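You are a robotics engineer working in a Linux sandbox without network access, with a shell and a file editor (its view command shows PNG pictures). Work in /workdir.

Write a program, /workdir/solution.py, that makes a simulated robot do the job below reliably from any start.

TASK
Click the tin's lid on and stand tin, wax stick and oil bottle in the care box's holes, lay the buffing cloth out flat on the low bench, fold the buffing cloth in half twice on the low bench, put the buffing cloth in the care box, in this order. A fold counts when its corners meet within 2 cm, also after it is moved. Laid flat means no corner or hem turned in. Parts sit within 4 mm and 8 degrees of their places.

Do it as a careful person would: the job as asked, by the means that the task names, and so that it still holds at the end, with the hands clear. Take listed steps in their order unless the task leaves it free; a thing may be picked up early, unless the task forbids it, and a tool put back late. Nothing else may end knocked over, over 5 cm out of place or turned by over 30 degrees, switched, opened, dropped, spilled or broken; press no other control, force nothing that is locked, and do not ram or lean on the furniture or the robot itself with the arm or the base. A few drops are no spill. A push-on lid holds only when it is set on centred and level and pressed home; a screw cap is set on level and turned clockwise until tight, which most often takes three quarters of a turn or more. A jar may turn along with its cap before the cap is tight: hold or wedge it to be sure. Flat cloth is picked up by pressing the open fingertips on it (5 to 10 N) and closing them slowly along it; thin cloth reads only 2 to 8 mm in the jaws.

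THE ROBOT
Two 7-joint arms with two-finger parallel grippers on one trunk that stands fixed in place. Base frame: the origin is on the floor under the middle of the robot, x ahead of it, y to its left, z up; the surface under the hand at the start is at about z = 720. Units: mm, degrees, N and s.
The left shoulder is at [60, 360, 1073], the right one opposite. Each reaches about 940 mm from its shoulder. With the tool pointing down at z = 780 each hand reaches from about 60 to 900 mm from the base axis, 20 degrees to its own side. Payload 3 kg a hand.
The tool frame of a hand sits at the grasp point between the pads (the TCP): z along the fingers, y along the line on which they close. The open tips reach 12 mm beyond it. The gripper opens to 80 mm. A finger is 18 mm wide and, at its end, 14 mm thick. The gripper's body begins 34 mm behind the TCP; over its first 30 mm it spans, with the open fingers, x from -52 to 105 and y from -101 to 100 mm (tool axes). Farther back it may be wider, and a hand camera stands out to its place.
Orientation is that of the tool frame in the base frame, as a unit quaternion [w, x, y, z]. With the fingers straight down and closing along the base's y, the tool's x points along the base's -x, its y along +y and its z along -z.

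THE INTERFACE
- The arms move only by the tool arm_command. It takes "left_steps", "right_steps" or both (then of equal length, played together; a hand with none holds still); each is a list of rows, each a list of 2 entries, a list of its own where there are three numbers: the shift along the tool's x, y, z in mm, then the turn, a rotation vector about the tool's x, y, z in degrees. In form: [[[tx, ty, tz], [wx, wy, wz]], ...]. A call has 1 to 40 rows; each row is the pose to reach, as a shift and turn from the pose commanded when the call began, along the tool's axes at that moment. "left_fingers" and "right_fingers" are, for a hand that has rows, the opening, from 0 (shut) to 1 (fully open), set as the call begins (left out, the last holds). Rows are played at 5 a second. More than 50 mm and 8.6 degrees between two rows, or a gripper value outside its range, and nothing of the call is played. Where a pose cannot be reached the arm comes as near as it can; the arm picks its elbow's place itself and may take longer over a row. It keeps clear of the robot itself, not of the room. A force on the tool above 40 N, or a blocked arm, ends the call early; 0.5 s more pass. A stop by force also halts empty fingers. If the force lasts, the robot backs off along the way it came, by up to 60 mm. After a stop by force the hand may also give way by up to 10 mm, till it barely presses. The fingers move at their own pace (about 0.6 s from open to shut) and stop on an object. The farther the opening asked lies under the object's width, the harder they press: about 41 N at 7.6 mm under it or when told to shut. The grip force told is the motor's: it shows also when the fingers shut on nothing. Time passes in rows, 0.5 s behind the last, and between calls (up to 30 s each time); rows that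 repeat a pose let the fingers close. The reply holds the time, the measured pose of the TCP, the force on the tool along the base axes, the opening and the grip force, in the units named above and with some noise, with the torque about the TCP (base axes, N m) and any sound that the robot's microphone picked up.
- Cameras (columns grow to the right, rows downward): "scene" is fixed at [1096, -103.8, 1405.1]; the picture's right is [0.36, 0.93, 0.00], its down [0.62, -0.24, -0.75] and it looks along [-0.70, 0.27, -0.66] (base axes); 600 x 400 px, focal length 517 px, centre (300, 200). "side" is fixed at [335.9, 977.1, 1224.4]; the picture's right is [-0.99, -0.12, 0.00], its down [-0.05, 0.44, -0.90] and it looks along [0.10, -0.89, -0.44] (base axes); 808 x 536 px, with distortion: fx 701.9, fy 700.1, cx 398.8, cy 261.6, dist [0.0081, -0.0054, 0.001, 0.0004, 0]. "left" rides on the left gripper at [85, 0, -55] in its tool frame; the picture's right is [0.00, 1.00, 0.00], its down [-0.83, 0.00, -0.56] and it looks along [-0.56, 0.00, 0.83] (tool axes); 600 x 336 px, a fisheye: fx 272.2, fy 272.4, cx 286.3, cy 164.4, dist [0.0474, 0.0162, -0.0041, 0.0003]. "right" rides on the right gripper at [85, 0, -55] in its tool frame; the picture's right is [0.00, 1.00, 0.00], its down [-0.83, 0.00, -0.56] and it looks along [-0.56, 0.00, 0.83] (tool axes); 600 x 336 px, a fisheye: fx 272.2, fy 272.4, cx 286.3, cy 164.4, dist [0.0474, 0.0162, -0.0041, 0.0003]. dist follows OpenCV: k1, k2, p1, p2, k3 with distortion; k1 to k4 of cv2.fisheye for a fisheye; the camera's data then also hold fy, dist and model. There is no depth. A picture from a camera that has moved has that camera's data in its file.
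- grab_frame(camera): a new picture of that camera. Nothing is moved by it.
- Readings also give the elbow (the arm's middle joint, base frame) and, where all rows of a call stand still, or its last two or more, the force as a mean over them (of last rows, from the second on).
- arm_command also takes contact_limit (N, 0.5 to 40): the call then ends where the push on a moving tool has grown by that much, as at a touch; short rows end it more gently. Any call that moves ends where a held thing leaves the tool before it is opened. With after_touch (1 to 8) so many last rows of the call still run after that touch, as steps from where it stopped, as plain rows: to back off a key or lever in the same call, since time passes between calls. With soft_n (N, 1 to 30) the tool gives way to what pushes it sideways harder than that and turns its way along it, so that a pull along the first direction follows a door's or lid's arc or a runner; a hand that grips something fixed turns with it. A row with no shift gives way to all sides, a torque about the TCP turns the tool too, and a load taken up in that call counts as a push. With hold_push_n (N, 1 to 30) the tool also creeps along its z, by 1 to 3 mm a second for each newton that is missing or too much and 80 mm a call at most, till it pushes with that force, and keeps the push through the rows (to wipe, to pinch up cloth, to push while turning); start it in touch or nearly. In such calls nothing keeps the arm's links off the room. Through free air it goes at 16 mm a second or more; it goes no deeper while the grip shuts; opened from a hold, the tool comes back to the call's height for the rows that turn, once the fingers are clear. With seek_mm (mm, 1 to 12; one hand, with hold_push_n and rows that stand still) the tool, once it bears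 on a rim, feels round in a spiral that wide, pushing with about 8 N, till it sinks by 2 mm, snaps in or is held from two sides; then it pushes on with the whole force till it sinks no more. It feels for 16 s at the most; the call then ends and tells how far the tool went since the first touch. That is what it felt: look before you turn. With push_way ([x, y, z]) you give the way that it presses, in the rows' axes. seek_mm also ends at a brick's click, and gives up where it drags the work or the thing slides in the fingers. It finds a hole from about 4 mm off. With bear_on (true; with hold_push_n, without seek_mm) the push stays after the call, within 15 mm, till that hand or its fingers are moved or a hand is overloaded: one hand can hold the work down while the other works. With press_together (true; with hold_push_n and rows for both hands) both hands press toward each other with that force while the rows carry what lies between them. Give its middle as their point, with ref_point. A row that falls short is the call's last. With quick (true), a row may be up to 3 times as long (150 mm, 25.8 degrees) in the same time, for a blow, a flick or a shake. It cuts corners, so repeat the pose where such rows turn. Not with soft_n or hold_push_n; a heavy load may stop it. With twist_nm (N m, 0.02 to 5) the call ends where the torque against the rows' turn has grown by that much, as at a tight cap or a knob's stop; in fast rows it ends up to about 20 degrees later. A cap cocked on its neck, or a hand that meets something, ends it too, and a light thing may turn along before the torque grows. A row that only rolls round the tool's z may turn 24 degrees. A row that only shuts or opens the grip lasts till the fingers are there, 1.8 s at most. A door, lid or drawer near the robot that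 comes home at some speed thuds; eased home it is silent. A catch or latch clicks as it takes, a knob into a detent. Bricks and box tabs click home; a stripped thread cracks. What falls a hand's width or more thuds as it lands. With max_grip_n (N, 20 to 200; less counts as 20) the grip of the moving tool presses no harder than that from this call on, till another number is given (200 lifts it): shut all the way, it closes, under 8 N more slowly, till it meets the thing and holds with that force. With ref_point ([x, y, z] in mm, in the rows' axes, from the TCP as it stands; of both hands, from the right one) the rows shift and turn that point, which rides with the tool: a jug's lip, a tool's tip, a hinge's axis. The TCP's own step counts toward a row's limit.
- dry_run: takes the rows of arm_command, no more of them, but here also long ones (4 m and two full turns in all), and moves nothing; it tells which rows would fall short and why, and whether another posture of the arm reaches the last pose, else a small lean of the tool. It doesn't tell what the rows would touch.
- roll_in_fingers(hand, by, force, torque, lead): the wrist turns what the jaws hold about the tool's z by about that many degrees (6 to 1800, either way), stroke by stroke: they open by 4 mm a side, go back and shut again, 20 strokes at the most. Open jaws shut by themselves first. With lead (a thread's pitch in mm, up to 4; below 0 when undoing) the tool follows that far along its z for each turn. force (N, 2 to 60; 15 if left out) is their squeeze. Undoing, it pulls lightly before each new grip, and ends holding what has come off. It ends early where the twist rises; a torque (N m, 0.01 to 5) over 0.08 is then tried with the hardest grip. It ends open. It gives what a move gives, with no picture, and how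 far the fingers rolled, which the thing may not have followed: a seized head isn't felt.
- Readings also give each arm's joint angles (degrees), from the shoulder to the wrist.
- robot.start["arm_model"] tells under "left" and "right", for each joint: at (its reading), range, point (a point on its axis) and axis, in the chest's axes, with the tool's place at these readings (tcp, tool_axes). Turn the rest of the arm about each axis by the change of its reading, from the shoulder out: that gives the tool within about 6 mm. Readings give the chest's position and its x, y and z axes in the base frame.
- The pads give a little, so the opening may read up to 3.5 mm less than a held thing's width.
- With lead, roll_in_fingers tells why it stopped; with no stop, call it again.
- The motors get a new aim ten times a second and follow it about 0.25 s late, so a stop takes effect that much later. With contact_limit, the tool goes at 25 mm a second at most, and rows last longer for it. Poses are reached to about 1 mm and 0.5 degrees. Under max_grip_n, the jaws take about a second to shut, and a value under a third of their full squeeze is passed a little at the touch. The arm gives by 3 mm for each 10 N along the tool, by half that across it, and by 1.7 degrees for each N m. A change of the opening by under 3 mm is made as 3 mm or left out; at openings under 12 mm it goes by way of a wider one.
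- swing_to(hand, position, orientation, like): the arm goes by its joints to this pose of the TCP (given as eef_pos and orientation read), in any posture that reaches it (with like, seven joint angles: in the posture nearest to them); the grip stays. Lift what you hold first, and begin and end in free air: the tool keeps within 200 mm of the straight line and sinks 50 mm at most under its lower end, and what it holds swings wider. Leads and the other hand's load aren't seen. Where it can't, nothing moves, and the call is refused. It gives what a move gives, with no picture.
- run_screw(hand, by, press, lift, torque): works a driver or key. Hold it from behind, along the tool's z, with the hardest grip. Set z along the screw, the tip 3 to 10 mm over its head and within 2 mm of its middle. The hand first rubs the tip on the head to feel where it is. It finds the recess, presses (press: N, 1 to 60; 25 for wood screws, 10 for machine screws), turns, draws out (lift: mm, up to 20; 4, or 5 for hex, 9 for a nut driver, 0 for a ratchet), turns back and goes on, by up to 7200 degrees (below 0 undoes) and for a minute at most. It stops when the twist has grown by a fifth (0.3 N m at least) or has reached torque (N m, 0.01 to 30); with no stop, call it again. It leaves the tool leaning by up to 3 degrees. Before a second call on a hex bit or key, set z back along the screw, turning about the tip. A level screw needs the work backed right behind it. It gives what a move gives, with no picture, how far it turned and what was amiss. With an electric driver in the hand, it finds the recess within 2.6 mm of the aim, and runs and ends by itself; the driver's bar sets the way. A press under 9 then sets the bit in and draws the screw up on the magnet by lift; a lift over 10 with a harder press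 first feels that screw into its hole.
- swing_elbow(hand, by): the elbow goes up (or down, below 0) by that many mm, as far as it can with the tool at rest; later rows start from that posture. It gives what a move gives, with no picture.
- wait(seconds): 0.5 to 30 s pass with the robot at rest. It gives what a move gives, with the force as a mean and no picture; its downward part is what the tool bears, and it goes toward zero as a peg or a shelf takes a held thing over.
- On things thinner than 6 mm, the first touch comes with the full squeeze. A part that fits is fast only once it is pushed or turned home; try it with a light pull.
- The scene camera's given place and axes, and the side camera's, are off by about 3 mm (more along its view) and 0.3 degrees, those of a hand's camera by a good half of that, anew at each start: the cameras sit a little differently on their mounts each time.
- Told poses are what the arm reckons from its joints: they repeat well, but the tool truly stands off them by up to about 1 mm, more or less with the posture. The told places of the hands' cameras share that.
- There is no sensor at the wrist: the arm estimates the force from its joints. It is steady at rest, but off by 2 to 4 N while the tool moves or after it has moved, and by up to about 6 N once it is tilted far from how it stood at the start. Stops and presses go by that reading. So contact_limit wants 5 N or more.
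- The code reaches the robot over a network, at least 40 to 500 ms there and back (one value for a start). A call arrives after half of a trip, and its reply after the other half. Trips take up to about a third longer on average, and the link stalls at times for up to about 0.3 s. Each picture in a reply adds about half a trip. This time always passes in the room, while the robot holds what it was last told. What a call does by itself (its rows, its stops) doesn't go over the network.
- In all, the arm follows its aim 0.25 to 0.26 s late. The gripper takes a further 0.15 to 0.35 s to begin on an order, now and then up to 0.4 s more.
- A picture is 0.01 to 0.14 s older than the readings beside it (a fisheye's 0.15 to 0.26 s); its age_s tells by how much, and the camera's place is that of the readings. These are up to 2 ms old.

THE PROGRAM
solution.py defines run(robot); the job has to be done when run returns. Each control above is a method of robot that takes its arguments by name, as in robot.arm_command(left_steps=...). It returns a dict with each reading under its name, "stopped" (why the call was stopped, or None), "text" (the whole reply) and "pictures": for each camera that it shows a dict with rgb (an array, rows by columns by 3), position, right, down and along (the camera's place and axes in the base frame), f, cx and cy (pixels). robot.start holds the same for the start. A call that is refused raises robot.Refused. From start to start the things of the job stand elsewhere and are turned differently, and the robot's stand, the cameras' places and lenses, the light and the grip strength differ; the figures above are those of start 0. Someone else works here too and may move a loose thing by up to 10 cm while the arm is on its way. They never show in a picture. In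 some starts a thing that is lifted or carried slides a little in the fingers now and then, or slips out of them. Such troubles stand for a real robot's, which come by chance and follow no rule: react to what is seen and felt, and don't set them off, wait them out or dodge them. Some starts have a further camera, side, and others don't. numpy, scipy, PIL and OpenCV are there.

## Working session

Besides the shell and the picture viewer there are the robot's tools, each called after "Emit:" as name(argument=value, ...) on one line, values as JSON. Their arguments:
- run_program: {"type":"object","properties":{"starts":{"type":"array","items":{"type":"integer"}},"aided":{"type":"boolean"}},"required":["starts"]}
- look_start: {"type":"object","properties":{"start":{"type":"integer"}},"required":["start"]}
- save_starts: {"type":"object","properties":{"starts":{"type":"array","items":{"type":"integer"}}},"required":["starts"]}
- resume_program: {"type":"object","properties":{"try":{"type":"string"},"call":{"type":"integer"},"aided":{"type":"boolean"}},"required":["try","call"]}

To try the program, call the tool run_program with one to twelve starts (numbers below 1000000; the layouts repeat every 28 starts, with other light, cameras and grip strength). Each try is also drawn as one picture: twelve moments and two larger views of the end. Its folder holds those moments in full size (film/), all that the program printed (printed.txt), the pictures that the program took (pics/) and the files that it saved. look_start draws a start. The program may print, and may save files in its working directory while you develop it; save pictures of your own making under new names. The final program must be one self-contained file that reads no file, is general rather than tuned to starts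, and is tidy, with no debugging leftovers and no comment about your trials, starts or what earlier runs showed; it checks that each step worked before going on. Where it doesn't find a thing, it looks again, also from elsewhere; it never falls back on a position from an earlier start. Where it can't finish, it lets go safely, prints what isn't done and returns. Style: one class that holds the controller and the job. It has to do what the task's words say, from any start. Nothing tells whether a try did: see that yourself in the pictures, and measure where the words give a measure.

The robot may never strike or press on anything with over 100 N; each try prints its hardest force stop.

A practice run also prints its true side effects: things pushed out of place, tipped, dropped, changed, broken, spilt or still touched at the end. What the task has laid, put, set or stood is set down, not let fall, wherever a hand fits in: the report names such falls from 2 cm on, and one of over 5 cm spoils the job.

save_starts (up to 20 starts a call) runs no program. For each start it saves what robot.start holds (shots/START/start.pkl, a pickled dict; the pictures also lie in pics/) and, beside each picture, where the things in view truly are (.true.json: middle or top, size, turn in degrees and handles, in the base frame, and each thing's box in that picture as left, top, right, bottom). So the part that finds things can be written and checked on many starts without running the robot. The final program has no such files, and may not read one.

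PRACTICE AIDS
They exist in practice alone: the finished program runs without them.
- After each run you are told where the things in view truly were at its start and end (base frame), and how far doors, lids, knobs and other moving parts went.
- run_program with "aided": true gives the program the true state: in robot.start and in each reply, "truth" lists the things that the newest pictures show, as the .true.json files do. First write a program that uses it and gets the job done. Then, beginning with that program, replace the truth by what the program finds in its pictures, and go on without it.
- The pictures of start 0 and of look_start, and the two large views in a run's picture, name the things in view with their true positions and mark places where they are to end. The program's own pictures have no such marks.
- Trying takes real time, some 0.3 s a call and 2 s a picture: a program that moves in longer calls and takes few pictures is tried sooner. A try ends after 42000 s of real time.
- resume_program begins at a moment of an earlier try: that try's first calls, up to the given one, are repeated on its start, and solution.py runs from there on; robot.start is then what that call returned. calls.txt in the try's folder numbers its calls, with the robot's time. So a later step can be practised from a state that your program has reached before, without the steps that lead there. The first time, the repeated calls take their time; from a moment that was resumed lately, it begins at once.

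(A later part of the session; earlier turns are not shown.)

Emit:
run_program(starts=[196,198,200,202,204,205,207,209,213,216,218,222], aided=true)

```text
start 196: the program ran to its end; ended at 1686 s after 808 calls; force stops 3, the hardest at 40 N; side effects: none; picture: runs/022_start196/film.png
truly, at the start (base frame, mm): polish tin middle [378.0, 172.0, 754.0], turned -50.0 degrees; wax stick middle [545.0, 138.0, 768.0], turned -82.0 degrees; oil bottle middle [600.0, 138.0, 783.0], turned -90.0 degrees; polish lid middle [488.0, 138.0, 743.0], turned -90.0 degrees; buffing cloth middle [473.0, 325.0, 741.0], its own corners [[433.0, 428.0, 721.0], [475.0, 312.0, 721.0], [546.0, 234.0, 721.0], [396.0, 324.0, 721.0]], 22% lying open; low bench top [633.0, 340.0, 720.0], turned -90.0 degrees; care box top [500.0, -119.0, 743.0], turned -90.0 degrees; care box middle [500.0, -80.0, 757.0], turned -90.0 degrees; care kit board middle [500.0, -30.0, 735.0], turned -90.0 degrees
truly, at the end (base frame, mm): polish tin middle [436.0, 36.0, 760.0], turned -155.0 degrees; wax stick middle [560.0, 110.0, 747.0], turned -144.0 degrees; oil bottle middle [600.0, 138.0, 783.0], turned -90.0 degrees; polish lid middle [436.0, 36.0, 775.0], turned -105.0 degrees; buffing cloth middle [542.0, 294.0, 729.0], its own corners [[568.0, 218.0, 721.0], [593.0, 257.0, 729.0], [321.0, 245.0, 721.0], [613.0, 341.0, 739.0]], 29% lying open; low bench top [633.0, 340.0, 720.0], turned -90.0 degrees; care box top [500.0, -119.0, 743.0], turned -90.0 degrees
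truly, parts that move: first castor wheel turns from 0 (shut) to 360 (open) degrees: -0 at the start, -0 to -0 on the way, -0 at the end; first castor fork turns from 0 (shut) to 360 (open) degrees: 0 at the start, 0 to 0 on the way, 0 at the end

start 198: the program ran to its end; ended at 1631 s after 882 calls; force stops 7, the hardest at 40 N; side effects: care oil on the floor; picture: runs/022_start198/film.png
truly, at the start (base frame, mm): polish tin middle [387.0, 305.0, 747.0], turned 119.0 degrees; wax stick middle [545.0, 238.0, 768.0], turned -82.0 degrees; oil bottle middle [600.0, 238.0, 783.0], turned -90.0 degrees; polish lid middle [488.0, 238.0, 743.0], turned -90.0 degrees; buffing cloth middle [499.0, 516.0, 742.0], its own corners [[466.0, 627.0, 721.0], [498.0, 487.0, 721.0], [589.0, 458.0, 774.0], [418.0, 545.0, 721.0]], 18% lying open; low bench top [633.0, 440.0, 720.0], turned -90.0 degrees; care box top [500.0, -19.0, 743.0], turned -90.0 degrees; care box middle [500.0, 20.0, 757.0], turned -90.0 degrees; care kit board middle [500.0, 70.0, 735.0], turned -90.0 degrees
truly, at the end (base frame, mm): polish tin middle [434.0, 136.0, 760.0], turned 81.0 degrees; wax stick middle [512.0, 135.0, 774.0], turned -90.0 degrees; oil bottle middle [331.0, 460.0, 18.0], turned -59.0 degrees; polish lid middle [434.0, 136.0, 775.0], turned -103.0 degrees; buffing cloth middle [473.0, 472.0, 723.0], its own corners [[640.0, 290.0, 721.0], [327.0, 306.0, 721.0], [302.0, 658.0, 726.0], [652.0, 634.0, 721.0]], 95% lying open; low bench top [633.0, 440.0, 720.0], turned -90.0 degrees; care box top [500.0, -19.0, 743.0], turned -90.0 degrees
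truly, parts that move: first castor wheel turns from 0 (shut) to 360 (open) degrees: -0 at the start, -0 to -0 on the way, -0 at the end; first castor fork turns from 0 (shut) to 360 (open) degrees: 0 at the start, 0 to 0 on the way, 0 at the end

start 200: the program ran to its end; ended at 1542 s after 749 calls; force stops 5, the hardest at 40 N; side effects: none; picture: runs/022_start200/film.png
truly, at the start (base frame, mm): polish tin middle [343.0, 223.0, 746.0], turned 2.0 degrees; wax stick middle [495.0, 138.0, 768.0], turned -82.0 degrees; oil bottle middle [550.0, 138.0, 783.0], turned -90.0 degrees; polish lid middle [438.0, 138.0, 743.0], turned -90.0 degrees; buffing cloth middle [469.0, 338.0, 743.0], its own corners [[430.0, 453.0, 723.0], [473.0, 330.0, 721.0], [519.0, 229.0, 721.0], [374.0, 350.0, 722.0]], 25% lying open; low bench top [583.0, 340.0, 720.0], turned -90.0 degrees; care box top [450.0, -119.0, 743.0], turned -90.0 degrees; care box middle [450.0, -80.0, 757.0], turned -90.0 degrees; care kit board middle [450.0, -30.0, 735.0], turned -90.0 degrees
truly, at the end (base frame, mm): polish tin middle [385.0, 34.0, 760.0], turned 31.0 degrees; wax stick middle [461.0, 37.0, 774.0], turned -90.0 degrees; oil bottle middle [521.0, 36.0, 789.0], turned -90.0 degrees; polish lid middle [385.0, 34.0, 775.0], turned -105.0 degrees; buffing cloth middle [543.0, 391.0, 723.0], its own corners [[714.0, 215.0, 723.0], [378.0, 215.0, 722.0], [378.0, 567.0, 721.0], [713.0, 562.0, 721.0]], 95% lying open; low bench top [583.0, 340.0, 720.0], turned -90.0 degrees; care box top [450.0, -119.0, 743.0], turned -90.0 degrees
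truly, parts that move: first castor wheel turns from 0 (shut) to 360 (open) degrees: -0 at the start, -0 to -0 on the way, -0 at the end; first castor fork turns from 0 (shut) to 360 (open) degrees: 0 at the start, 0 to 0 on the way, 0 at the end

start 202: the program ran to its end; ended at 1437 s after 777 calls; force stops 3, the hardest at 40 N; side effects: none; picture: runs/022_start202/film.png
truly, at the start (base frame, mm): polish tin middle [396.0, 135.0, 754.0], turned 100.0 degrees; wax stick middle [545.0, 88.0, 768.0], turned -82.0 degrees; oil bottle middle [600.0, 88.0, 783.0], turned -90.0 degrees; polish lid middle [488.0, 88.0, 743.0], turned -90.0 degrees; buffing cloth middle [485.0, 311.0, 738.0], its own corners [[448.0, 430.0, 721.0], [479.0, 294.0, 721.0], [560.0, 192.0, 721.0], [391.0, 324.0, 721.0]], 25% lying open; low bench top [633.0, 290.0, 720.0], turned -90.0 degrees; care box top [500.0, -169.0, 743.0], turned -90.0 degrees; care box middle [500.0, -130.0, 757.0], turned -90.0 degrees; care kit board middle [500.0, -80.0, 735.0], turned -90.0 degrees; folded orange t-shirt middle [520.0, 761.0, 749.0], turned -89.0 degrees; folded orange t-shirt middle [526.0, 753.0, 729.0], turned -91.0 degrees
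truly, at the end (base frame, mm): polish tin middle [436.0, -15.0, 760.0], turned -28.0 degrees; wax stick middle [511.0, -14.0, 774.0], turned -90.0 degrees; oil bottle middle [573.0, -14.0, 789.0], turned -90.0 degrees; polish lid middle [436.0, -15.0, 775.0], turned -109.0 degrees; buffing cloth middle [450.0, 210.0, 733.0], its own corners [[600.0, 215.0, 721.0], [551.0, 317.0, 726.0], [361.0, 193.0, 723.0], [460.0, 248.0, 735.0]], 32% lying open; low bench top [633.0, 290.0, 720.0], turned -90.0 degrees; care box top [500.0, -169.0, 743.0], turned -90.0 degrees; care box middle [500.0, -130.0, 757.0], turned -90.0 degrees
truly, parts that move: first castor wheel turns from 0 (shut) to 360 (open) degrees: -0 at the start, -0 to -0 on the way, -0 at the end; first castor fork turns from 0 (shut) to 360 (open) degrees: 0 at the start, 0 to 0 on the way, 0 at the end

start 204: the program ran to its end; ended at 1528 s after 725 calls; force stops 11, the hardest at 40 N; side effects: none; picture: runs/022_start204/film.png
truly, at the start (base frame, mm): polish tin middle [360.0, 188.0, 754.0], turned -90.0 degrees; wax stick middle [495.0, 188.0, 768.0], turned -82.0 degrees; oil bottle middle [550.0, 188.0, 783.0], turned -90.0 degrees; polish lid middle [438.0, 188.0, 743.0], turned -90.0 degrees; buffing cloth middle [530.0, 415.0, 745.0], its own corners [[518.0, 526.0, 721.0], [538.0, 404.0, 721.0], [570.0, 290.0, 722.0], [439.0, 441.0, 721.0]], 17% lying open; low bench top [582.0, 390.0, 720.0], turned -90.0 degrees; care box top [450.0, -69.0, 743.0], turned -90.0 degrees; care box middle [450.0, -30.0, 757.0], turned -90.0 degrees; care kit board middle [450.0, 20.0, 735.0], turned -90.0 degrees; folded orange t-shirt middle [470.0, 861.0, 749.0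], turned -89.0 degrees; folded orange t-shirt middle [476.0, 853.0, 729.0], turned -91.0 degrees
truly, at the end (base frame, mm): polish tin middle [385.0, 86.0, 760.0], turned -108.0 degrees; wax stick middle [461.0, 86.0, 774.0], turned -90.0 degrees; oil bottle middle [521.0, 85.0, 789.0], turned -90.0 degrees; polish lid middle [385.0, 86.0, 775.0], turned -109.0 degrees; buffing cloth middle [507.0, 435.0, 724.0], its own corners [[395.0, 256.0, 721.0], [580.0, 292.0, 735.0], [570.0, 619.0, 723.0], [368.0, 586.0, 739.0]], 69% lying open; low bench top [582.0, 390.0, 720.0], turned -90.0 degrees; care box top [450.0, -69.0, 743.0], turned -90.0 degrees
truly, parts that move: first castor wheel turns from 0 (shut) to 360 (open) degrees: -0 at the start, -0 to -0 on the way, -0 at the end; first castor fork turns from 0 (shut) to 360 (open) degrees: 0 at the start, 0 to 0 on the way, 0 at the end

start 205: the program ran to its end; ended at 1429 s after 785 calls; force stops 5, the hardest at 40 N; side effects: none; picture: runs/022_start205/film.png
truly, at the start (base frame, mm): polish tin middle [341.0, 258.0, 754.0], turned -16.0 degrees; wax stick middle [495.0, 238.0, 768.0], turned -82.0 degrees; oil bottle middle [550.0, 238.0, 783.0], turned -90.0 degrees; polish lid middle [438.0, 238.0, 743.0], turned -90.0 degrees; buffing cloth middle [447.0, 421.0, 740.0], its own corners [[417.0, 558.0, 721.0], [459.0, 417.0, 721.0], [501.0, 313.0, 721.0], [376.0, 438.0, 721.0]], 26% lying open; low bench top [583.0, 440.0, 720.0], turned -90.0 degrees; care box top [450.0, -19.0, 743.0], turned -90.0 degrees; care box middle [450.0, 20.0, 757.0], turned -90.0 degrees; care kit board middle [450.0, 70.0, 735.0], turned -90.0 degrees
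truly, at the end (base frame, mm): polish tin middle [386.0, 136.0, 760.0], turned -54.0 degrees; wax stick middle [461.0, 137.0, 774.0], turned -89.0 degrees; oil bottle middle [522.0, 136.0, 789.0], turned -92.0 degrees; polish lid middle [386.0, 136.0, 775.0], turned -108.0 degrees; buffing cloth middle [477.0, 483.0, 727.0], its own corners [[334.0, 632.0, 738.0], [415.0, 339.0, 734.0], [536.0, 354.0, 743.0], [533.0, 651.0, 745.0]], 56% lying open; low bench top [583.0, 440.0, 720.0], turned -90.0 degrees; care box top [450.0, -19.0, 743.0], turned -90.0 degrees
truly, parts that move: first castor wheel turns from 0 (shut) to 360 (open) degrees: -0 at the start, -0 to -0 on the way, -0 at the end; first castor fork turns from 0 (shut) to 360 (open) degrees: 0 at the start, 0 to 0 on the way, 0 at the end

start 207: the program ran to its end; ended at 1477 s after 788 calls; force stops 2, the hardest at 40 N; side effects: none; picture: runs/022_start207/film.png
truly, at the start (base frame, mm): polish tin middle [350.0, 126.0, 754.0], turned 21.0 degrees; wax stick middle [495.0, 88.0, 768.0], turned -82.0 degrees; oil bottle middle [550.0, 88.0, 783.0], turned -90.0 degrees; polish lid middle [438.0, 88.0, 743.0], turned -90.0 degrees; buffing cloth middle [489.0, 269.0, 746.0], its own corners [[442.0, 369.0, 729.0], [496.0, 264.0, 721.0], [560.0, 146.0, 721.0], [393.0, 271.0, 727.0]], 19% lying open; low bench top [582.0, 290.0, 720.0], turned -90.0 degrees; care box top [450.0, -169.0, 743.0], turned -90.0 degrees; care box middle [450.0, -130.0, 757.0], turned -90.0 degrees; care kit board middle [450.0, -80.0, 735.0], turned -90.0 degrees
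truly, at the end (base frame, mm): polish tin middle [387.0, -16.0, 760.0], turned -89.0 degrees; wax stick middle [462.0, -14.0, 774.0], turned -90.0 degrees; oil bottle middle [522.0, -14.0, 789.0], turned -90.0 degrees; polish lid middle [387.0, -16.0, 775.0], turned -105.0 degrees; buffing cloth middle [581.0, 324.0, 723.0], its own corners [[418.0, 151.0, 729.0], [451.0, 482.0, 721.0], [755.0, 498.0, 721.0], [741.0, 172.0, 751.0]], 90% lying open; low bench top [582.0, 290.0, 720.0], turned -90.0 degrees; care box top [450.0, -170.0, 743.0], turned -90.0 degrees; care box middle [450.0, -131.0, 757.0], turned -90.0 degrees
truly, parts that move: first castor wheel turns from 0 (shut) to 360 (open) degrees: -0 at the start, -0 to -0 on the way, -0 at the end; first castor fork turns from 0 (shut) to 360 (open) degrees: 0 at the start, 0 to 0 on the way, 0 at the end

start 209: the program ran to its end; ended at 1476 s after 773 calls; force stops 5, the hardest at 40 N; side effects: none; picture: runs/022_start209/film.png
truly, at the start (base frame, mm): polish tin middle [332.0, 76.0, 754.0], turned 112.0 degrees; wax stick middle [495.0, 88.0, 768.0], turned -82.0 degrees; oil bottle middle [550.0, 88.0, 783.0], turned -90.0 degrees; polish lid middle [438.0, 88.0, 743.0], turned -90.0 degrees; buffing cloth middle [497.0, 349.0, 739.0], its own corners [[443.0, 455.0, 721.0], [495.0, 337.0, 721.0], [590.0, 223.0, 721.0], [458.0, 323.0, 723.0]], 25% lying open; low bench top [582.0, 290.0, 720.0], turned -90.0 degrees; care box top [450.0, -169.0, 743.0], turned -90.0 degrees; care box middle [450.0, -130.0, 757.0], turned -90.0 degrees; care kit board middle [450.0, -80.0, 735.0], turned -90.0 degrees; folded orange t-shirt middle [470.0, 761.0, 749.0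], turned -89.0 degrees; folded orange t-shirt middle [476.0, 753.0, 729.0], turned -91.0 degrees
truly, at the end (base frame, mm): polish tin middle [386.0, -15.0, 760.0], turned 9.0 degrees; wax stick middle [460.0, -13.0, 774.0], turned -90.0 degrees; oil bottle middle [522.0, -13.0, 789.0], turned -90.0 degrees; polish lid middle [386.0, -15.0, 775.0], turned -105.0 degrees; buffing cloth middle [577.0, 316.0, 723.0], its own corners [[749.0, 496.0, 721.0], [734.0, 155.0, 723.0], [417.0, 141.0, 734.0], [409.0, 477.0, 721.0]], 92% lying open; low bench top [582.0, 290.0, 720.0], turned -90.0 degrees; care box top [450.0, -169.0, 743.0], turned -90.0 degrees; care box middle [450.0, -130.0, 757.0], turned -90.0 degrees
truly, parts that move: first castor wheel turns from 0 (shut) to 360 (open) degrees: -0 at the start, -0 to -0 on the way, -0 at the end; first castor fork turns from 0 (shut) to 360 (open) degrees: 0 at the start, 0 to 0 on the way, 0 at the end

start 213: the program ran to its end; ended at 1497 s after 846 calls; force stops 1, the hardest at 40 N; side effects: none; picture: runs/022_start213/film.png
truly, at the start (base frame, mm): polish tin middle [407.0, 68.0, 754.0], turned -90.0 degrees; wax stick middle [545.0, 38.0, 768.0], turned -82.0 degrees; oil bottle middle [600.0, 38.0, 783.0], turned -90.0 degrees; polish lid middle [488.0, 38.0, 743.0], turned -90.0 degrees; buffing cloth middle [485.0, 270.0, 738.0], its own corners [[451.0, 365.0, 721.0], [489.0, 250.0, 721.0], [615.0, 134.0, 721.0], [400.0, 308.0, 721.0]], 27% lying open; low bench top [633.0, 240.0, 720.0], turned -90.0 degrees; care box top [500.0, -219.0, 743.0], turned -90.0 degrees; care box middle [500.0, -180.0, 757.0], turned -90.0 degrees; care kit board middle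 [500.0, -130.0, 735.0], turned -90.0 degrees; folded orange t-shirt middle [520.0, 711.0, 749.0], turned -89.0 degrees; folded orange t-shirt middle [526.0, 703.0, 729.0], turned -91.0 degrees
truly, at the end (base frame, mm): polish tin middle [434.0, -64.0, 760.0], turned 159.0 degrees; wax stick middle [510.0, -64.0, 774.0], turned -90.0 degrees; oil bottle middle [572.0, -64.0, 789.0], turned -90.0 degrees; polish lid middle [434.0, -64.0, 775.0], turned -106.0 degrees; buffing cloth middle [551.0, 179.0, 734.0], its own corners [[624.0, 92.0, 729.0], [350.0, 145.0, 725.0], [608.0, 127.0, 721.0], [568.0, 239.0, 723.0]], 31% lying open; low bench top [633.0, 240.0, 720.0], turned -90.0 degrees; care box top [500.0, -220.0, 743.0], turned -90.0 degrees; care box middle [500.0, -181.0, 757.0], turned -90.0 degrees; care kit board middle [500.0, -130.0, 735.0], turned -90.0 degrees
truly, parts that move: first castor wheel turns from 0 (shut) to 360 (open) degrees: -0 at the start, -0 to -0 on the way, -0 at the end; first castor fork turns from 0 (shut) to 360 (open) degrees: 0 at the start, 0 to 0 on the way, 0 at the end

start 216: the program ran to its end; ended at 1528 s after 860 calls; force stops 15, the hardest at 40 N; side effects: none; picture: runs/022_start216/film.png
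truly, at the start (base frame, mm): polish tin middle [410.0, 188.0, 754.0], turned -90.0 degrees; wax stick middle [320.0, 192.0, 730.0], turned -139.0 degrees; oil bottle middle [600.0, 188.0, 783.0], turned -90.0 degrees; polish lid middle [488.0, 188.0, 743.0], turned -90.0 degrees; buffing cloth middle [559.0, 348.0, 743.0], its own corners [[529.0, 470.0, 727.0], [572.0, 335.0, 721.0], [631.0, 250.0, 766.0], [504.0, 351.0, 721.0]], 19% lying open; low bench top [633.0, 390.0, 720.0], turned -90.0 degrees; care box top [500.0, -69.0, 743.0], turned -90.0 degrees; care box middle [500.0, -30.0, 757.0], turned -90.0 degrees; care kit board middle [500.0, 20.0, 735.0], turned -90.0 degrees
truly, at the end (base frame, mm): polish tin middle [435.0, 87.0, 760.0], turned -111.0 degrees; wax stick middle [510.0, 86.0, 774.0], turned -90.0 degrees; oil bottle middle [571.0, 86.0, 789.0], turned -90.0 degrees; polish lid middle [435.0, 87.0, 775.0], turned -113.0 degrees; buffing cloth middle [509.0, 342.0, 732.0], its own corners [[600.0, 362.0, 725.0], [614.0, 386.0, 735.0], [345.0, 283.0, 731.0], [568.0, 261.0, 763.0]], 28% lying open; low bench top [633.0, 390.0, 720.0], turned -90.0 degrees; care box top [500.0, -69.0, 743.0], turned -90.0 degrees
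truly, parts that move: first castor wheel turns from 0 (shut) to 360 (open) degrees: -0 at the start, -0 to -0 on the way, -0 at the end; first castor fork turns from 0 (shut) to 360 (open) degrees: 0 at the start, 0 to 0 on the way, 0 at the end

start 218: the program ran to its end; ended at 1640 s after 821 calls; force stops 13, the hardest at 40 N; side effects: none; picture: runs/022_start218/film.png
truly, at the start (base frame, mm): polish tin middle [300.0, 46.0, 748.0], turned -30.0 degrees; wax stick middle [495.0, 38.0, 768.0], turned -82.0 degrees; oil bottle middle [550.0, 38.0, 783.0], turned -90.0 degrees; polish lid middle [438.0, 38.0, 743.0], turned -90.0 degrees; buffing cloth middle [521.0, 255.0, 736.0], its own corners [[509.0, 401.0, 723.0], [531.0, 249.0, 721.0], [625.0, 105.0, 721.0], [460.0, 233.0, 722.0]], 29% lying open; low bench top [582.0, 240.0, 720.0], turned -90.0 degrees; care box top [450.0, -219.0, 743.0], turned -90.0 degrees; care box middle [450.0, -180.0, 757.0], turned -90.0 degrees; care kit board middle [450.0, -130.0, 735.0], turned -90.0 degrees
truly, at the end (base frame, mm): polish tin middle [387.0, -63.0, 760.0], turned -158.0 degrees; wax stick middle [460.0, -64.0, 774.0], turned -90.0 degrees; oil bottle middle [522.0, -64.0, 789.0], turned -90.0 degrees; polish lid middle [387.0, -63.0, 775.0], turned -112.0 degrees; buffing cloth middle [599.0, 296.0, 723.0], its own corners [[684.0, 121.0, 723.0], [436.0, 127.0, 721.0], [433.0, 473.0, 721.0], [679.0, 456.0, 723.0]], 84% lying open; low bench top [582.0, 240.0, 720.0], turned -90.0 degrees; care box top [450.0, -219.0, 743.0], turned -90.0 degrees; care box middle [450.0, -180.0, 757.0], turned -90.0 degrees; care kit board middle [450.0, -130.0, 735.0],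 turned -90.0 degrees
truly, parts that move: first castor wheel turns from 0 (shut) to 360 (open) degrees: -0 at the start, -0 to -0 on the way, -0 at the end; first castor fork turns from 0 (shut) to 360 (open) degrees: 0 at the start, 0 to 0 on the way, 0 at the end

start 222: the program ran to its end; ended at 1708 s after 822 calls; force stops 2, the hardest at 40 N; side effects: none; picture: runs/022_start222/film.png
truly, at the start (base frame, mm): polish tin middle [386.0, 109.0, 754.0], turned 25.0 degrees; wax stick middle [545.0, 88.0, 768.0], turned -82.0 degrees; oil bottle middle [600.0, 88.0, 783.0], turned -90.0 degrees; polish lid middle [488.0, 88.0, 743.0], turned -90.0 degrees; buffing cloth middle [519.0, 301.0, 744.0], its own corners [[455.0, 403.0, 722.0], [526.0, 311.0, 721.0], [597.0, 211.0, 721.0], [429.0, 284.0, 748.0]], 17% lying open; low bench top [633.0, 290.0, 720.0], turned -90.0 degrees; care box top [500.0, -169.0, 743.0], turned -90.0 degrees; care box middle [500.0, -130.0, 757.0], turned -90.0 degrees; care kit board middle [500.0, -80.0, 735.0], turned -90.0 degrees
truly, at the end (base frame, mm): polish tin middle [436.0, -15.0, 760.0], turned -101.0 degrees; wax stick middle [510.0, -14.0, 774.0], turned -90.0 degrees; oil bottle middle [716.0, 121.0, 738.0], turned 55.0 degrees; polish lid middle [436.0, -15.0, 775.0], turned -109.0 degrees; buffing cloth middle [604.0, 360.0, 725.0], its own corners [[706.0, 182.0, 729.0], [687.0, 506.0, 724.0], [467.0, 538.0, 739.0], [459.0, 201.0, 730.0]], 67% lying open; low bench top [633.0, 290.0, 720.0], turned -90.0 degrees; care box top [500.0, -169.0, 743.0], turned -90.0 degrees; care box middle [500.0, -130.0, 757.0], turned -90.0 degrees
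truly, parts that move: first castor wheel turns from 0 (shut) to 360 (open) degrees: -0 at the start, -0 to -0 on the way, -0 at the end; first castor fork turns from 0 (shut) to 360 (open) degrees: 0 at the start, 0 to 0 on the way, 0 at the end
```

```bash
cd /workdir; for s in 196 198 222; do echo "=== $s"; awk '/sheet area/{exit} {print}' runs/022_start$s/log.txt | grep -v "^  #.* [lr] t=" | grep -v "picture left find_box\|spot\|picture left overlook\|~~~\|File " | cut -c1-150 | awk '/insert tin/{f=1} f' | head -60; done
```

```text
=== 196
   insert tin [ 0.2 -0.2  0.1]
  #67 picture left stow t[436, 36, 760]/0 l[436, 36, 775]/0 s[545, 138, 768]/0 b[600, 138, 783]/0
    confirm tin [437.1  35.8 762. ] tilt 0 az 8 match 0.97 err [ 1.1 -0.2  2. ] true tilt 0
   chose 3 gap 8.0 side 8
  #71 picture left pick t[436, 36, 760]/0 l[436, 36, 775]/0 s[545, 138, 768]/0 b[600, 138, 783]/0
    confirm stick [545.4 138.2 768. ] tilt 0 az 9 match 0.45 err [0.4 0.2 0. ] true tilt 0
   chose 0 gap 3.0 side -0
ERROR stopped in row 4 (left hand): the held thing left the tool; the commanded pose is now the measured one
box [500.6 -79.3   0. ] -0.2 camera [0.1 0. ] contrast 0.85
  #89 picture left survey t[436, 36, 760]/0 l[436, 36, 775]/0 s[560, 110, 747]/90 b[600, 138, 783]/0
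  #92 picture left survey t[436, 36, 760]/0 l[436, 36, 775]/0 s[560, 110, 747]/90 b[600, 138, 783]/0
  #95 picture left survey t[436, 36, 760]/0 l[436, 36, 775]/0 s[560, 110, 747]/90 b[600, 138, 783]/0
    survey stick [562.1 109.5 746.8] tilt 91 az -72 match 0.35 err [ 2.1 -0.5 -0.2] true tilt 90
  #98 picture left survey t[436, 36, 760]/0 l[436, 36, 775]/0 s[560, 110, 747]/90 b[600, 138, 783]/0
  #101 picture left survey t[436, 36, 760]/0 l[436, 36, 775]/0 s[560, 110, 747]/90 b[600, 138, 783]/0
  #104 picture left survey t[436, 36, 760]/0 l[436, 36, 775]/0 s[560, 110, 747]/90 b[600, 138, 783]/0
    survey stick [561.  110.  746.7] tilt 89 az -74 match 0.39 err [ 1.  -0.  -0.3] true tilt 90
  #107 picture left survey t[436, 36, 760]/0 l[436, 36, 775]/0 s[560, 110, 747]/90 b[600, 138, 783]/0
  #110 picture left survey t[436, 36, 760]/0 l[436, 36, 775]/0 s[560, 110, 747]/90 b[600, 138, 783]/0
  #113 picture left survey t[436, 36, 760]/0 l[436, 36, 775]/0 s[560, 110, 747]/90 b[600, 138, 783]/0
    survey stick [560.8 110.  746.9] tilt 90 az -74 match 0.38 err [ 0.8 -0.  -0.1] true tilt 90
ERROR no hand can get at the stick
box [500.6 -79.3   0. ] -0.2 camera [0.1 0. ] contrast 0.85
  #129 picture left survey t[436, 36, 760]/0 l[436, 36, 775]/0 s[560, 110, 747]/90 b[600, 138, 783]/0
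  #132 picture left survey t[436, 36, 760]/0 l[436, 36, 775]/0 s[560, 110, 747]/90 b[600, 138, 783]/0
  #135 picture left survey t[436, 36, 760]/0 l[436, 36, 775]/0 s[560, 110, 747]/90 b[600, 138, 783]/0
    survey stick [562.5 109.6 746.5] tilt 91 az -72 match 0.35 err [ 2.5 -0.4 -0.5] true tilt 90
  #138 picture left survey t[436, 36, 760]/0 l[436, 36, 775]/0 s[560, 110, 747]/90 b[600, 138, 783]/0
  #141 picture left survey t[436, 36, 760]/0 l[436, 36, 775]/0 s[560, 110, 747]/90 b[600, 138, 783]/0
  #144 picture left survey t[436, 36, 760]/0 l[436, 36, 775]/0 s[560, 110, 747]/90 b[600, 138, 783]/0
    survey stick [561.2 110.  746.7] tilt 88 az -74 match 0.40 err [ 1.2  0.  -0.3] true tilt 90
  #147 picture left survey t[436, 36, 760]/0 l[436, 36, 775]/0 s[560, 110, 747]/90 b[600, 138, 783]/0
  #150 picture left survey t[436, 36, 760]/0 l[436, 36, 775]/0 s[560, 110, 747]/90 b[600, 138, 783]/0
  #153 picture left survey t[436, 36, 760]/0 l[436, 36, 775]/0 s[560, 110, 747]/90 b[600, 138, 783]/0
    survey stick [561.  110.1 747. ] tilt 90 az -74 match 0.40 err [ 1.   0.1 -0. ] true tilt 90
ERROR no hand can get at the stick
box [500.5 -79.2   0. ] -0.2 camera [-0.  0.] contrast 0.86
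  #169 picture left survey t[436, 36, 760]/0 l[436, 36, 775]/0 s[560, 110, 747]/90 b[600, 138, 783]/0
  #172 picture left survey t[436, 36, 760]/0 l[436, 36, 775]/0 s[560, 110, 747]/90 b[600, 138, 783]/0
  #175 picture left survey t[436, 36, 760]/0 l[436, 36, 775]/0 s[560, 110, 747]/90 b[600, 138, 783]/0
    survey stick [562.  109.5 747.1] tilt 92 az -72 match 0.34 err [ 2.  -0.5  0.1] true tilt 90
  #178 picture left survey t[436, 36, 760]/0 l[436, 36, 775]/0 s[560, 110, 747]/90 b[600, 138, 783]/0
  #181 picture left survey t[436, 36, 760]/0 l[436, 36, 775]/0 s[560, 110, 747]/90 b[600, 138, 783]/0
  #184 picture left survey t[436, 36, 760]/0 l[436, 36, 775]/0 s[560, 110, 747]/90 b[600, 138, 783]/0
    survey stick [561.  110.1 746.8] tilt 89 az -74 match 0.39 err [ 1.   0.1 -0.2] true tilt 90
  #187 picture left survey t[436, 36, 760]/0 l[436, 36, 775]/0 s[560, 110, 747]/90 b[600, 138, 783]/0
  #190 picture left survey t[436, 36, 760]/0 l[436, 36, 775]/0 s[560, 110, 747]/90 b[600, 138, 783]/0
  #193 picture left survey t[436, 36, 760]/0 l[436, 36, 775]/0 s[560, 110, 747]/90 b[600, 138, 783]/0
    survey stick [561.3 110.1 747. ] tilt 89 az -73 match 0.39 err [ 1.3  0.1 -0. ] true tilt 90
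FATAL n
    for name in HOLES: job.persist(job.stow, name)
    return step(*arguments)
    self.standing(name)
    self.stand_up(name)
    raise RuntimeError(f'no hand can get at the {name}')
RuntimeError: no hand can get at the stick

box [500.5 -79.3   0. ] -0.2 camera [0.1 0. ] contrast 0.86
     cloth [[433, 428, 721], [475, 312, 721], [546, 234, 721], [396, 324, 721]] top 788.0 open 0.22
     cloth [[433, 428, 721], [475, 312, 721], [546, 234, 721], [396, 324, 721]] top 788.0 open 0.22
=== 198
   insert tin [-0.2 -0.1  0.1]
  #78 picture left stow t[434, 136, 760]/0 l[434, 136, 775]/0 s[545, 238, 768]/0 b[600, 238, 783]/0
    confirm tin [435.  133.3 762. ] tilt 0 az 0 match 0.98 err [ 1.  -2.7  2. ] true tilt 0
   chose 3 gap 8.0 side 7
  #82 picture left pick t[434, 136, 760]/0 l[434, 136, 775]/0 s[545, 238, 768]/0 b[600, 238, 783]/0
    confirm stick [544.7 237.8 768. ] tilt 0 az -171 match 0.43 err [-0.3 -0.2  0. ] true tilt 0
   chose 0 gap 3.0 side 0
  #89 picture left stow t[434, 136, 760]/0 l[434, 136, 775]/0 s[512, 135, 822]/0 b[600, 238, 783]/0
    box check [-0.5  0.6  0. ] contrast 0.76
   insert stick [ 0.5 -0.  -0.1]
  #96 picture left stow t[434, 136, 760]/0 l[434, 136, 775]/0 s[512, 135, 774]/0 b[600, 238, 783]/0
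    confirm stick [511.6 134.8 774. ] tilt 0 az 0 match 0.58 err [-0.4 -0.2  0. ] true tilt 0
   chose 0 gap 8.0 side 165
  #99 picture left pick t[434, 136, 760]/0 l[434, 136, 775]/0 s[512, 135, 774]/0 b[600, 238, 783]/0
    confirm bottle [601.9 237.  783. ] tilt 0 az -129 match 0.38 err [ 1.9 -1.   0. ] true tilt 0
   chose 0 gap 3.0 side 165
ERROR stopped in row 4 (left hand): the held thing left the tool; the commanded pose is now the measured one
box [501.4  19.3   0. ] -0.1 camera [ 0.1 -0.1] contrast 0.83
  #117 picture left survey t[434, 136, 760]/0 l[434, 136, 775]/0 s[512, 135, 774]/0 b[471, 273, 755]/90
  #120 picture left survey t[434, 136, 760]/0 l[434, 136, 775]/0 s[512, 135, 774]/0 b[471, 273, 755]/90
  #123 picture left survey t[434, 136, 760]/0 l[434, 136, 775]/0 s[512, 135, 774]/0 b[471, 273, 755]/90
    survey bottle [471.2 271.7 755.4] tilt 92 az -119 match 0.31 err [ 0.2 -1.3  0.4] true tilt 90
  #126 picture left survey t[434, 136, 760]/0 l[434, 136, 775]/0 s[512, 135, 774]/0 b[471, 273, 755]/90
  #129 picture left survey t[434, 136, 760]/0 l[434, 136, 775]/0 s[512, 135, 774]/0 b[471, 273, 755]/90
  #132 picture left survey t[434, 136, 760]/0 l[434, 136, 775]/0 s[512, 135, 774]/0 b[471, 273, 755]/90
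    survey bottle [471.3 272.  754.8] tilt 94 az -119 match 0.37 err [ 0.3 -1.  -0.2] true tilt 90
  #135 picture left survey t[434, 136, 760]/0 l[434, 136, 775]/0 s[512, 135, 774]/0 b[471, 273, 755]/90
  #138 picture left survey t[434, 136, 760]/0 l[434, 136, 775]/0 s[512, 135, 774]/0 b[471, 273, 755]/90
  #141 picture left survey t[434, 136, 760]/0 l[434, 136, 775]/0 s[512, 135, 774]/0 b[471, 273, 755]/90
    survey bottle [471.3 272.  755.1] tilt 94 az -119 match 0.36 err [ 0.3 -1.   0.1] true tilt 90
   chose 0 gap 3.0 side 241
   chose 0 gap 8.0 side 55
  #145 picture left pick t[434, 136, 760]/0 l[434, 136, 775]/0 s[512, 135, 774]/0 b[471, 273, 755]/90
    confirm bottle [472.4 275.2 755.1] tilt 94 az -117 match 0.25 err [1.4 2.2 0.1] true tilt 90
ERROR the bottle is not in the fingers
box [501.5  19.4   0. ] -0.1 camera [-0.1  0. ] contrast 0.82
  #161 picture left survey t[434, 136, 760]/0 l[434, 136, 775]/0 s[512, 135, 774]/0 b[331, 460, 18]/90
  #164 picture left survey t[434, 136, 760]/0 l[434, 136, 775]/0 s[512, 135, 774]/0 b[331, 460, 18]/90
  #167 picture left survey t[434, 136, 760]/0 l[434, 136, 775]/0 s[512, 135, 774]/0 b[331, 460, 18]/90
    survey bottle None
  #170 picture left survey t[434, 136, 760]/0 l[434, 136, 775]/0 s[512, 135, 774]/0 b[331, 460, 18]/90
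  #173 picture left survey t[434, 136, 760]/0 l[434, 136, 775]/0 s[512, 135, 774]/0 b[331, 460, 18]/90
  #176 picture left survey t[434, 136, 760]/0 l[434, 136, 775]/0 s[512, 135, 774]/0 b[331, 460, 18]/90
    survey bottle None
  #179 picture left survey t[434, 136, 760]/0 l[434, 136, 775]/0 s[512, 135, 774]/0 b[331, 460, 18]/90
  #182 picture left survey t[434, 136, 760]/0 l[434, 136, 775]/0 s[512, 135, 774]/0 b[331, 460, 18]/90
  #185 picture left survey t[434, 136, 760]/0 l[434, 136, 775]/0 s[512, 135, 774]/0 b[331, 460, 18]/90
    survey bottle None
  #188 picture left survey t[434, 136, 760]/0 l[434, 136, 775]/0 s[512, 135, 774]/0 b[331, 460, 18]/90
  #191 picture left survey t[434, 136, 760]/0 l[434, 136, 775]/0 s[512, 135, 774]/0 b[331, 460, 18]/90
  #194 picture left survey t[434, 136, 760]/0 l[434, 136, 775]/0 s[512, 135, 774]/0 b[331, 460, 18]/90
    survey bottle None
ERROR the bottle was not found
box [501.4  19.7   0. ] -0.1 camera [0.2 0.1] contrast 0.82
  #208 picture left survey t[434, 136, 760]/0 l[434, 136, 775]/0 s[512, 135, 774]/0 b[331, 460, 18]/90
  #211 picture left survey t[434, 136, 760]/0 l[434, 136, 775]/0 s[512, 135, 774]/0 b[331, 460, 18]/90
  #214 picture left survey t[434, 136, 760]/0 l[434, 136, 775]/0 s[512, 135, 774]/0 b[331, 460, 18]/90
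    survey bottle None
  #217 picture left survey t[434, 136, 760]/0 l[434, 136, 775]/0 s[512, 135, 774]/0 b[331, 460, 18]/90
  #220 picture left survey t[434, 136, 760]/0 l[434, 136, 775]/0 s[512, 135, 774]/0 b[331, 460, 18]/90
=== 222
   insert tin [ 0.4  0.4 18.1]
   seek tin [-0.8  1.9 -0.1]
  #69 picture left stow t[436, -15, 760]/0 l[436, -15, 775]/0 s[545, 88, 768]/0 b[733, 126, 738]/90
    confirm tin [437.1 -16.  762. ] tilt 0 az -2 match 0.92 err [ 1.1 -1.   2. ] true tilt 0
   chose 0 gap 8.0 side 188
  #73 picture left pick t[436, -15, 760]/0 l[436, -15, 775]/0 s[545, 88, 768]/0 b[733, 126, 738]/90
    confirm stick [546.5  87.7 768. ] tilt 0 az 8 match 0.53 err [ 1.5 -0.3  0. ] true tilt 0
   chose 0 gap 3.0 side 180
  #80 picture left stow t[436, -15, 760]/0 l[436, -15, 775]/0 s[510, -14, 823]/0 b[733, 126, 738]/90
    box check [-0.2  0.2  0. ] contrast 0.71
   insert stick [ 0.8 -0.3  0.1]
  #87 picture left stow t[436, -15, 760]/0 l[436, -15, 775]/0 s[510, -14, 774]/0 b[733, 126, 738]/90
    confirm stick [511.2 -14.6 774. ] tilt 0 az 0 match 0.62 err [ 1.2 -0.6  0. ] true tilt 0
  #91 picture left survey t[436, -15, 760]/0 l[436, -15, 775]/0 s[510, -14, 774]/0 b[733, 126, 738]/90
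  #94 picture left survey t[436, -15, 760]/0 l[436, -15, 775]/0 s[510, -14, 774]/0 b[733, 126, 738]/90
  #97 picture left survey t[436, -15, 760]/0 l[436, -15, 775]/0 s[510, -14, 774]/0 b[733, 126, 738]/90
    survey bottle [735.6 126.1 736. ] tilt 94 az -34 match 0.11 err [ 2.6  0.1 -2. ] true tilt 90
  #100 picture left survey t[436, -15, 760]/0 l[436, -15, 775]/0 s[510, -14, 774]/0 b[733, 126, 738]/90
  #103 picture left survey t[436, -15, 760]/0 l[436, -15, 775]/0 s[510, -14, 774]/0 b[733, 126, 738]/90
  #106 picture left survey t[436, -15, 760]/0 l[436, -15, 775]/0 s[510, -14, 774]/0 b[733, 126, 738]/90
    survey bottle [735.4 125.4 734.8] tilt 96 az -35 match 0.29 err [ 2.4 -0.6 -3.2] true tilt 90
  #109 picture left survey t[436, -15, 760]/0 l[436, -15, 775]/0 s[510, -14, 774]/0 b[733, 126, 738]/90
  #112 picture left survey t[436, -15, 760]/0 l[436, -15, 775]/0 s[510, -14, 774]/0 b[733, 126, 738]/90
  #115 picture left survey t[436, -15, 760]/0 l[436, -15, 775]/0 s[510, -14, 774]/0 b[733, 126, 738]/90
    survey bottle [735.2 125.4 734.7] tilt 96 az -35 match 0.29 err [ 2.2 -0.6 -3.3] true tilt 90
   chose 0 gap 3.0 side 145
   chose 0 gap 8.0 side 235
  #119 picture left pick t[436, -15, 760]/0 l[436, -15, 775]/0 s[510, -14, 774]/0 b[733, 126, 738]/90
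    confirm bottle [736.6 123.8 734.7] tilt 96 az -36 match 0.33 err [ 3.6 -2.2 -3.3] true tilt 90
ERROR the bottle is not in the fingers
box [ 501.  -130.3    0. ] 0.0 camera [0. 0.] contrast 0.80
  #135 picture left survey t[436, -15, 760]/0 l[436, -15, 775]/0 s[510, -14, 774]/0 b[732, 128, 738]/90
  #138 picture left survey t[436, -15, 760]/0 l[436, -15, 775]/0 s[510, -14, 774]/0 b[732, 128, 738]/90
  #141 picture left survey t[436, -15, 760]/0 l[436, -15, 775]/0 s[510, -14, 774]/0 b[732, 128, 738]/90
    survey bottle [734.5 127.9 736.3] tilt 94 az -34 match 0.11 err [ 2.5 -0.1 -1.7] true tilt 90
  #144 picture left survey t[436, -15, 760]/0 l[436, -15, 775]/0 s[510, -14, 774]/0 b[732, 128, 738]/90
  #147 picture left survey t[436, -15, 760]/0 l[436, -15, 775]/0 s[510, -14, 774]/0 b[732, 128, 738]/90
  #150 picture left survey t[436, -15, 760]/0 l[436, -15, 775]/0 s[510, -14, 774]/0 b[732, 128, 738]/90
    survey bottle [734.5 127.  735.3] tilt 96 az -36 match 0.29 err [ 2.5 -1.  -2.7] true tilt 90
  #153 picture left survey t[436, -15, 760]/0 l[436, -15, 775]/0 s[510, -14, 774]/0 b[732, 128, 738]/90
  #156 picture left survey t[436, -15, 760]/0 l[436, -15, 775]/0 s[510, -14, 774]/0 b[732, 128, 738]/90
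  #159 picture left survey t[436, -15, 760]/0 l[436, -15, 775]/0 s[510, -14, 774]/0 b[732, 128, 738]/90
    survey bottle [734.5 127.  734.9] tilt 96 az -36 match 0.29 err [ 2.5 -1.  -3.1] true tilt 90
   chose 0 gap 3.0 side 144
   chose 0 gap 8.0 side 235
  #163 picture left pick t[436, -15, 760]/0 l[436, -15, 775]/0 s[510, -14, 774]/0 b[732, 128, 738]/90
    confirm bottle [736.1 125.7 734.9] tilt 96 az -36 match 0.34 err [ 4.1 -2.3 -3.1] true tilt 90
ERROR the bottle is not in the fingers
box [ 501.2 -130.4    0. ] 0.1 camera [0.1 0.1] contrast 0.81
  #181 picture left survey t[436, -15, 760]/0 l[436, -15, 775]/0 s[510, -14, 774]/0 b[731, 132, 738]/90
  #184 picture left survey t[436, -15, 760]/0 l[436, -15, 775]/0 s[510, -14, 774]/0 b[731, 132, 738]/90
  #187 picture left survey t[436, -15, 760]/0 l[436, -15, 775]/0 s[510, -14, 774]/0 b[731, 132, 738]/90
    survey bottle [732.9 131.2 736.5] tilt 94 az -33 match 0.11 err [ 1.9 -0.8 -1.5] true tilt 90
  #190 picture left survey t[436, -15, 760]/0 l[436, -15, 775]/0 s[510, -14, 774]/0 b[731, 132, 738]/90
  #193 picture left survey t[436, -15, 760]/0 l[436, -15, 775]/0 s[510, -14, 774]/0 b[731, 132, 738]/90
  #196 picture left survey t[436, -15, 760]/0 l[436, -15, 775]/0 s[510, -14, 774]/0 b[731, 132, 738]/90
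    survey bottle [733.3 130.8 734.6] tilt 96 az -35 match 0.29 err [ 2.3 -1.2 -3.4] true tilt 90
  #199 picture left survey t[436, -15, 760]/0 l[436, -15, 775]/0 s[510, -14, 774]/0 b[731, 132, 738]/90
  #202 picture left survey t[436, -15, 760]/0 l[436, -15, 775]/0 s[510, -14, 774]/0 b[731, 132, 738]/90
  #205 picture left survey t[436, -15, 760]/0 l[436, -15, 775]/0 s[510, -14, 774]/0 b[731, 132, 738]/90
```

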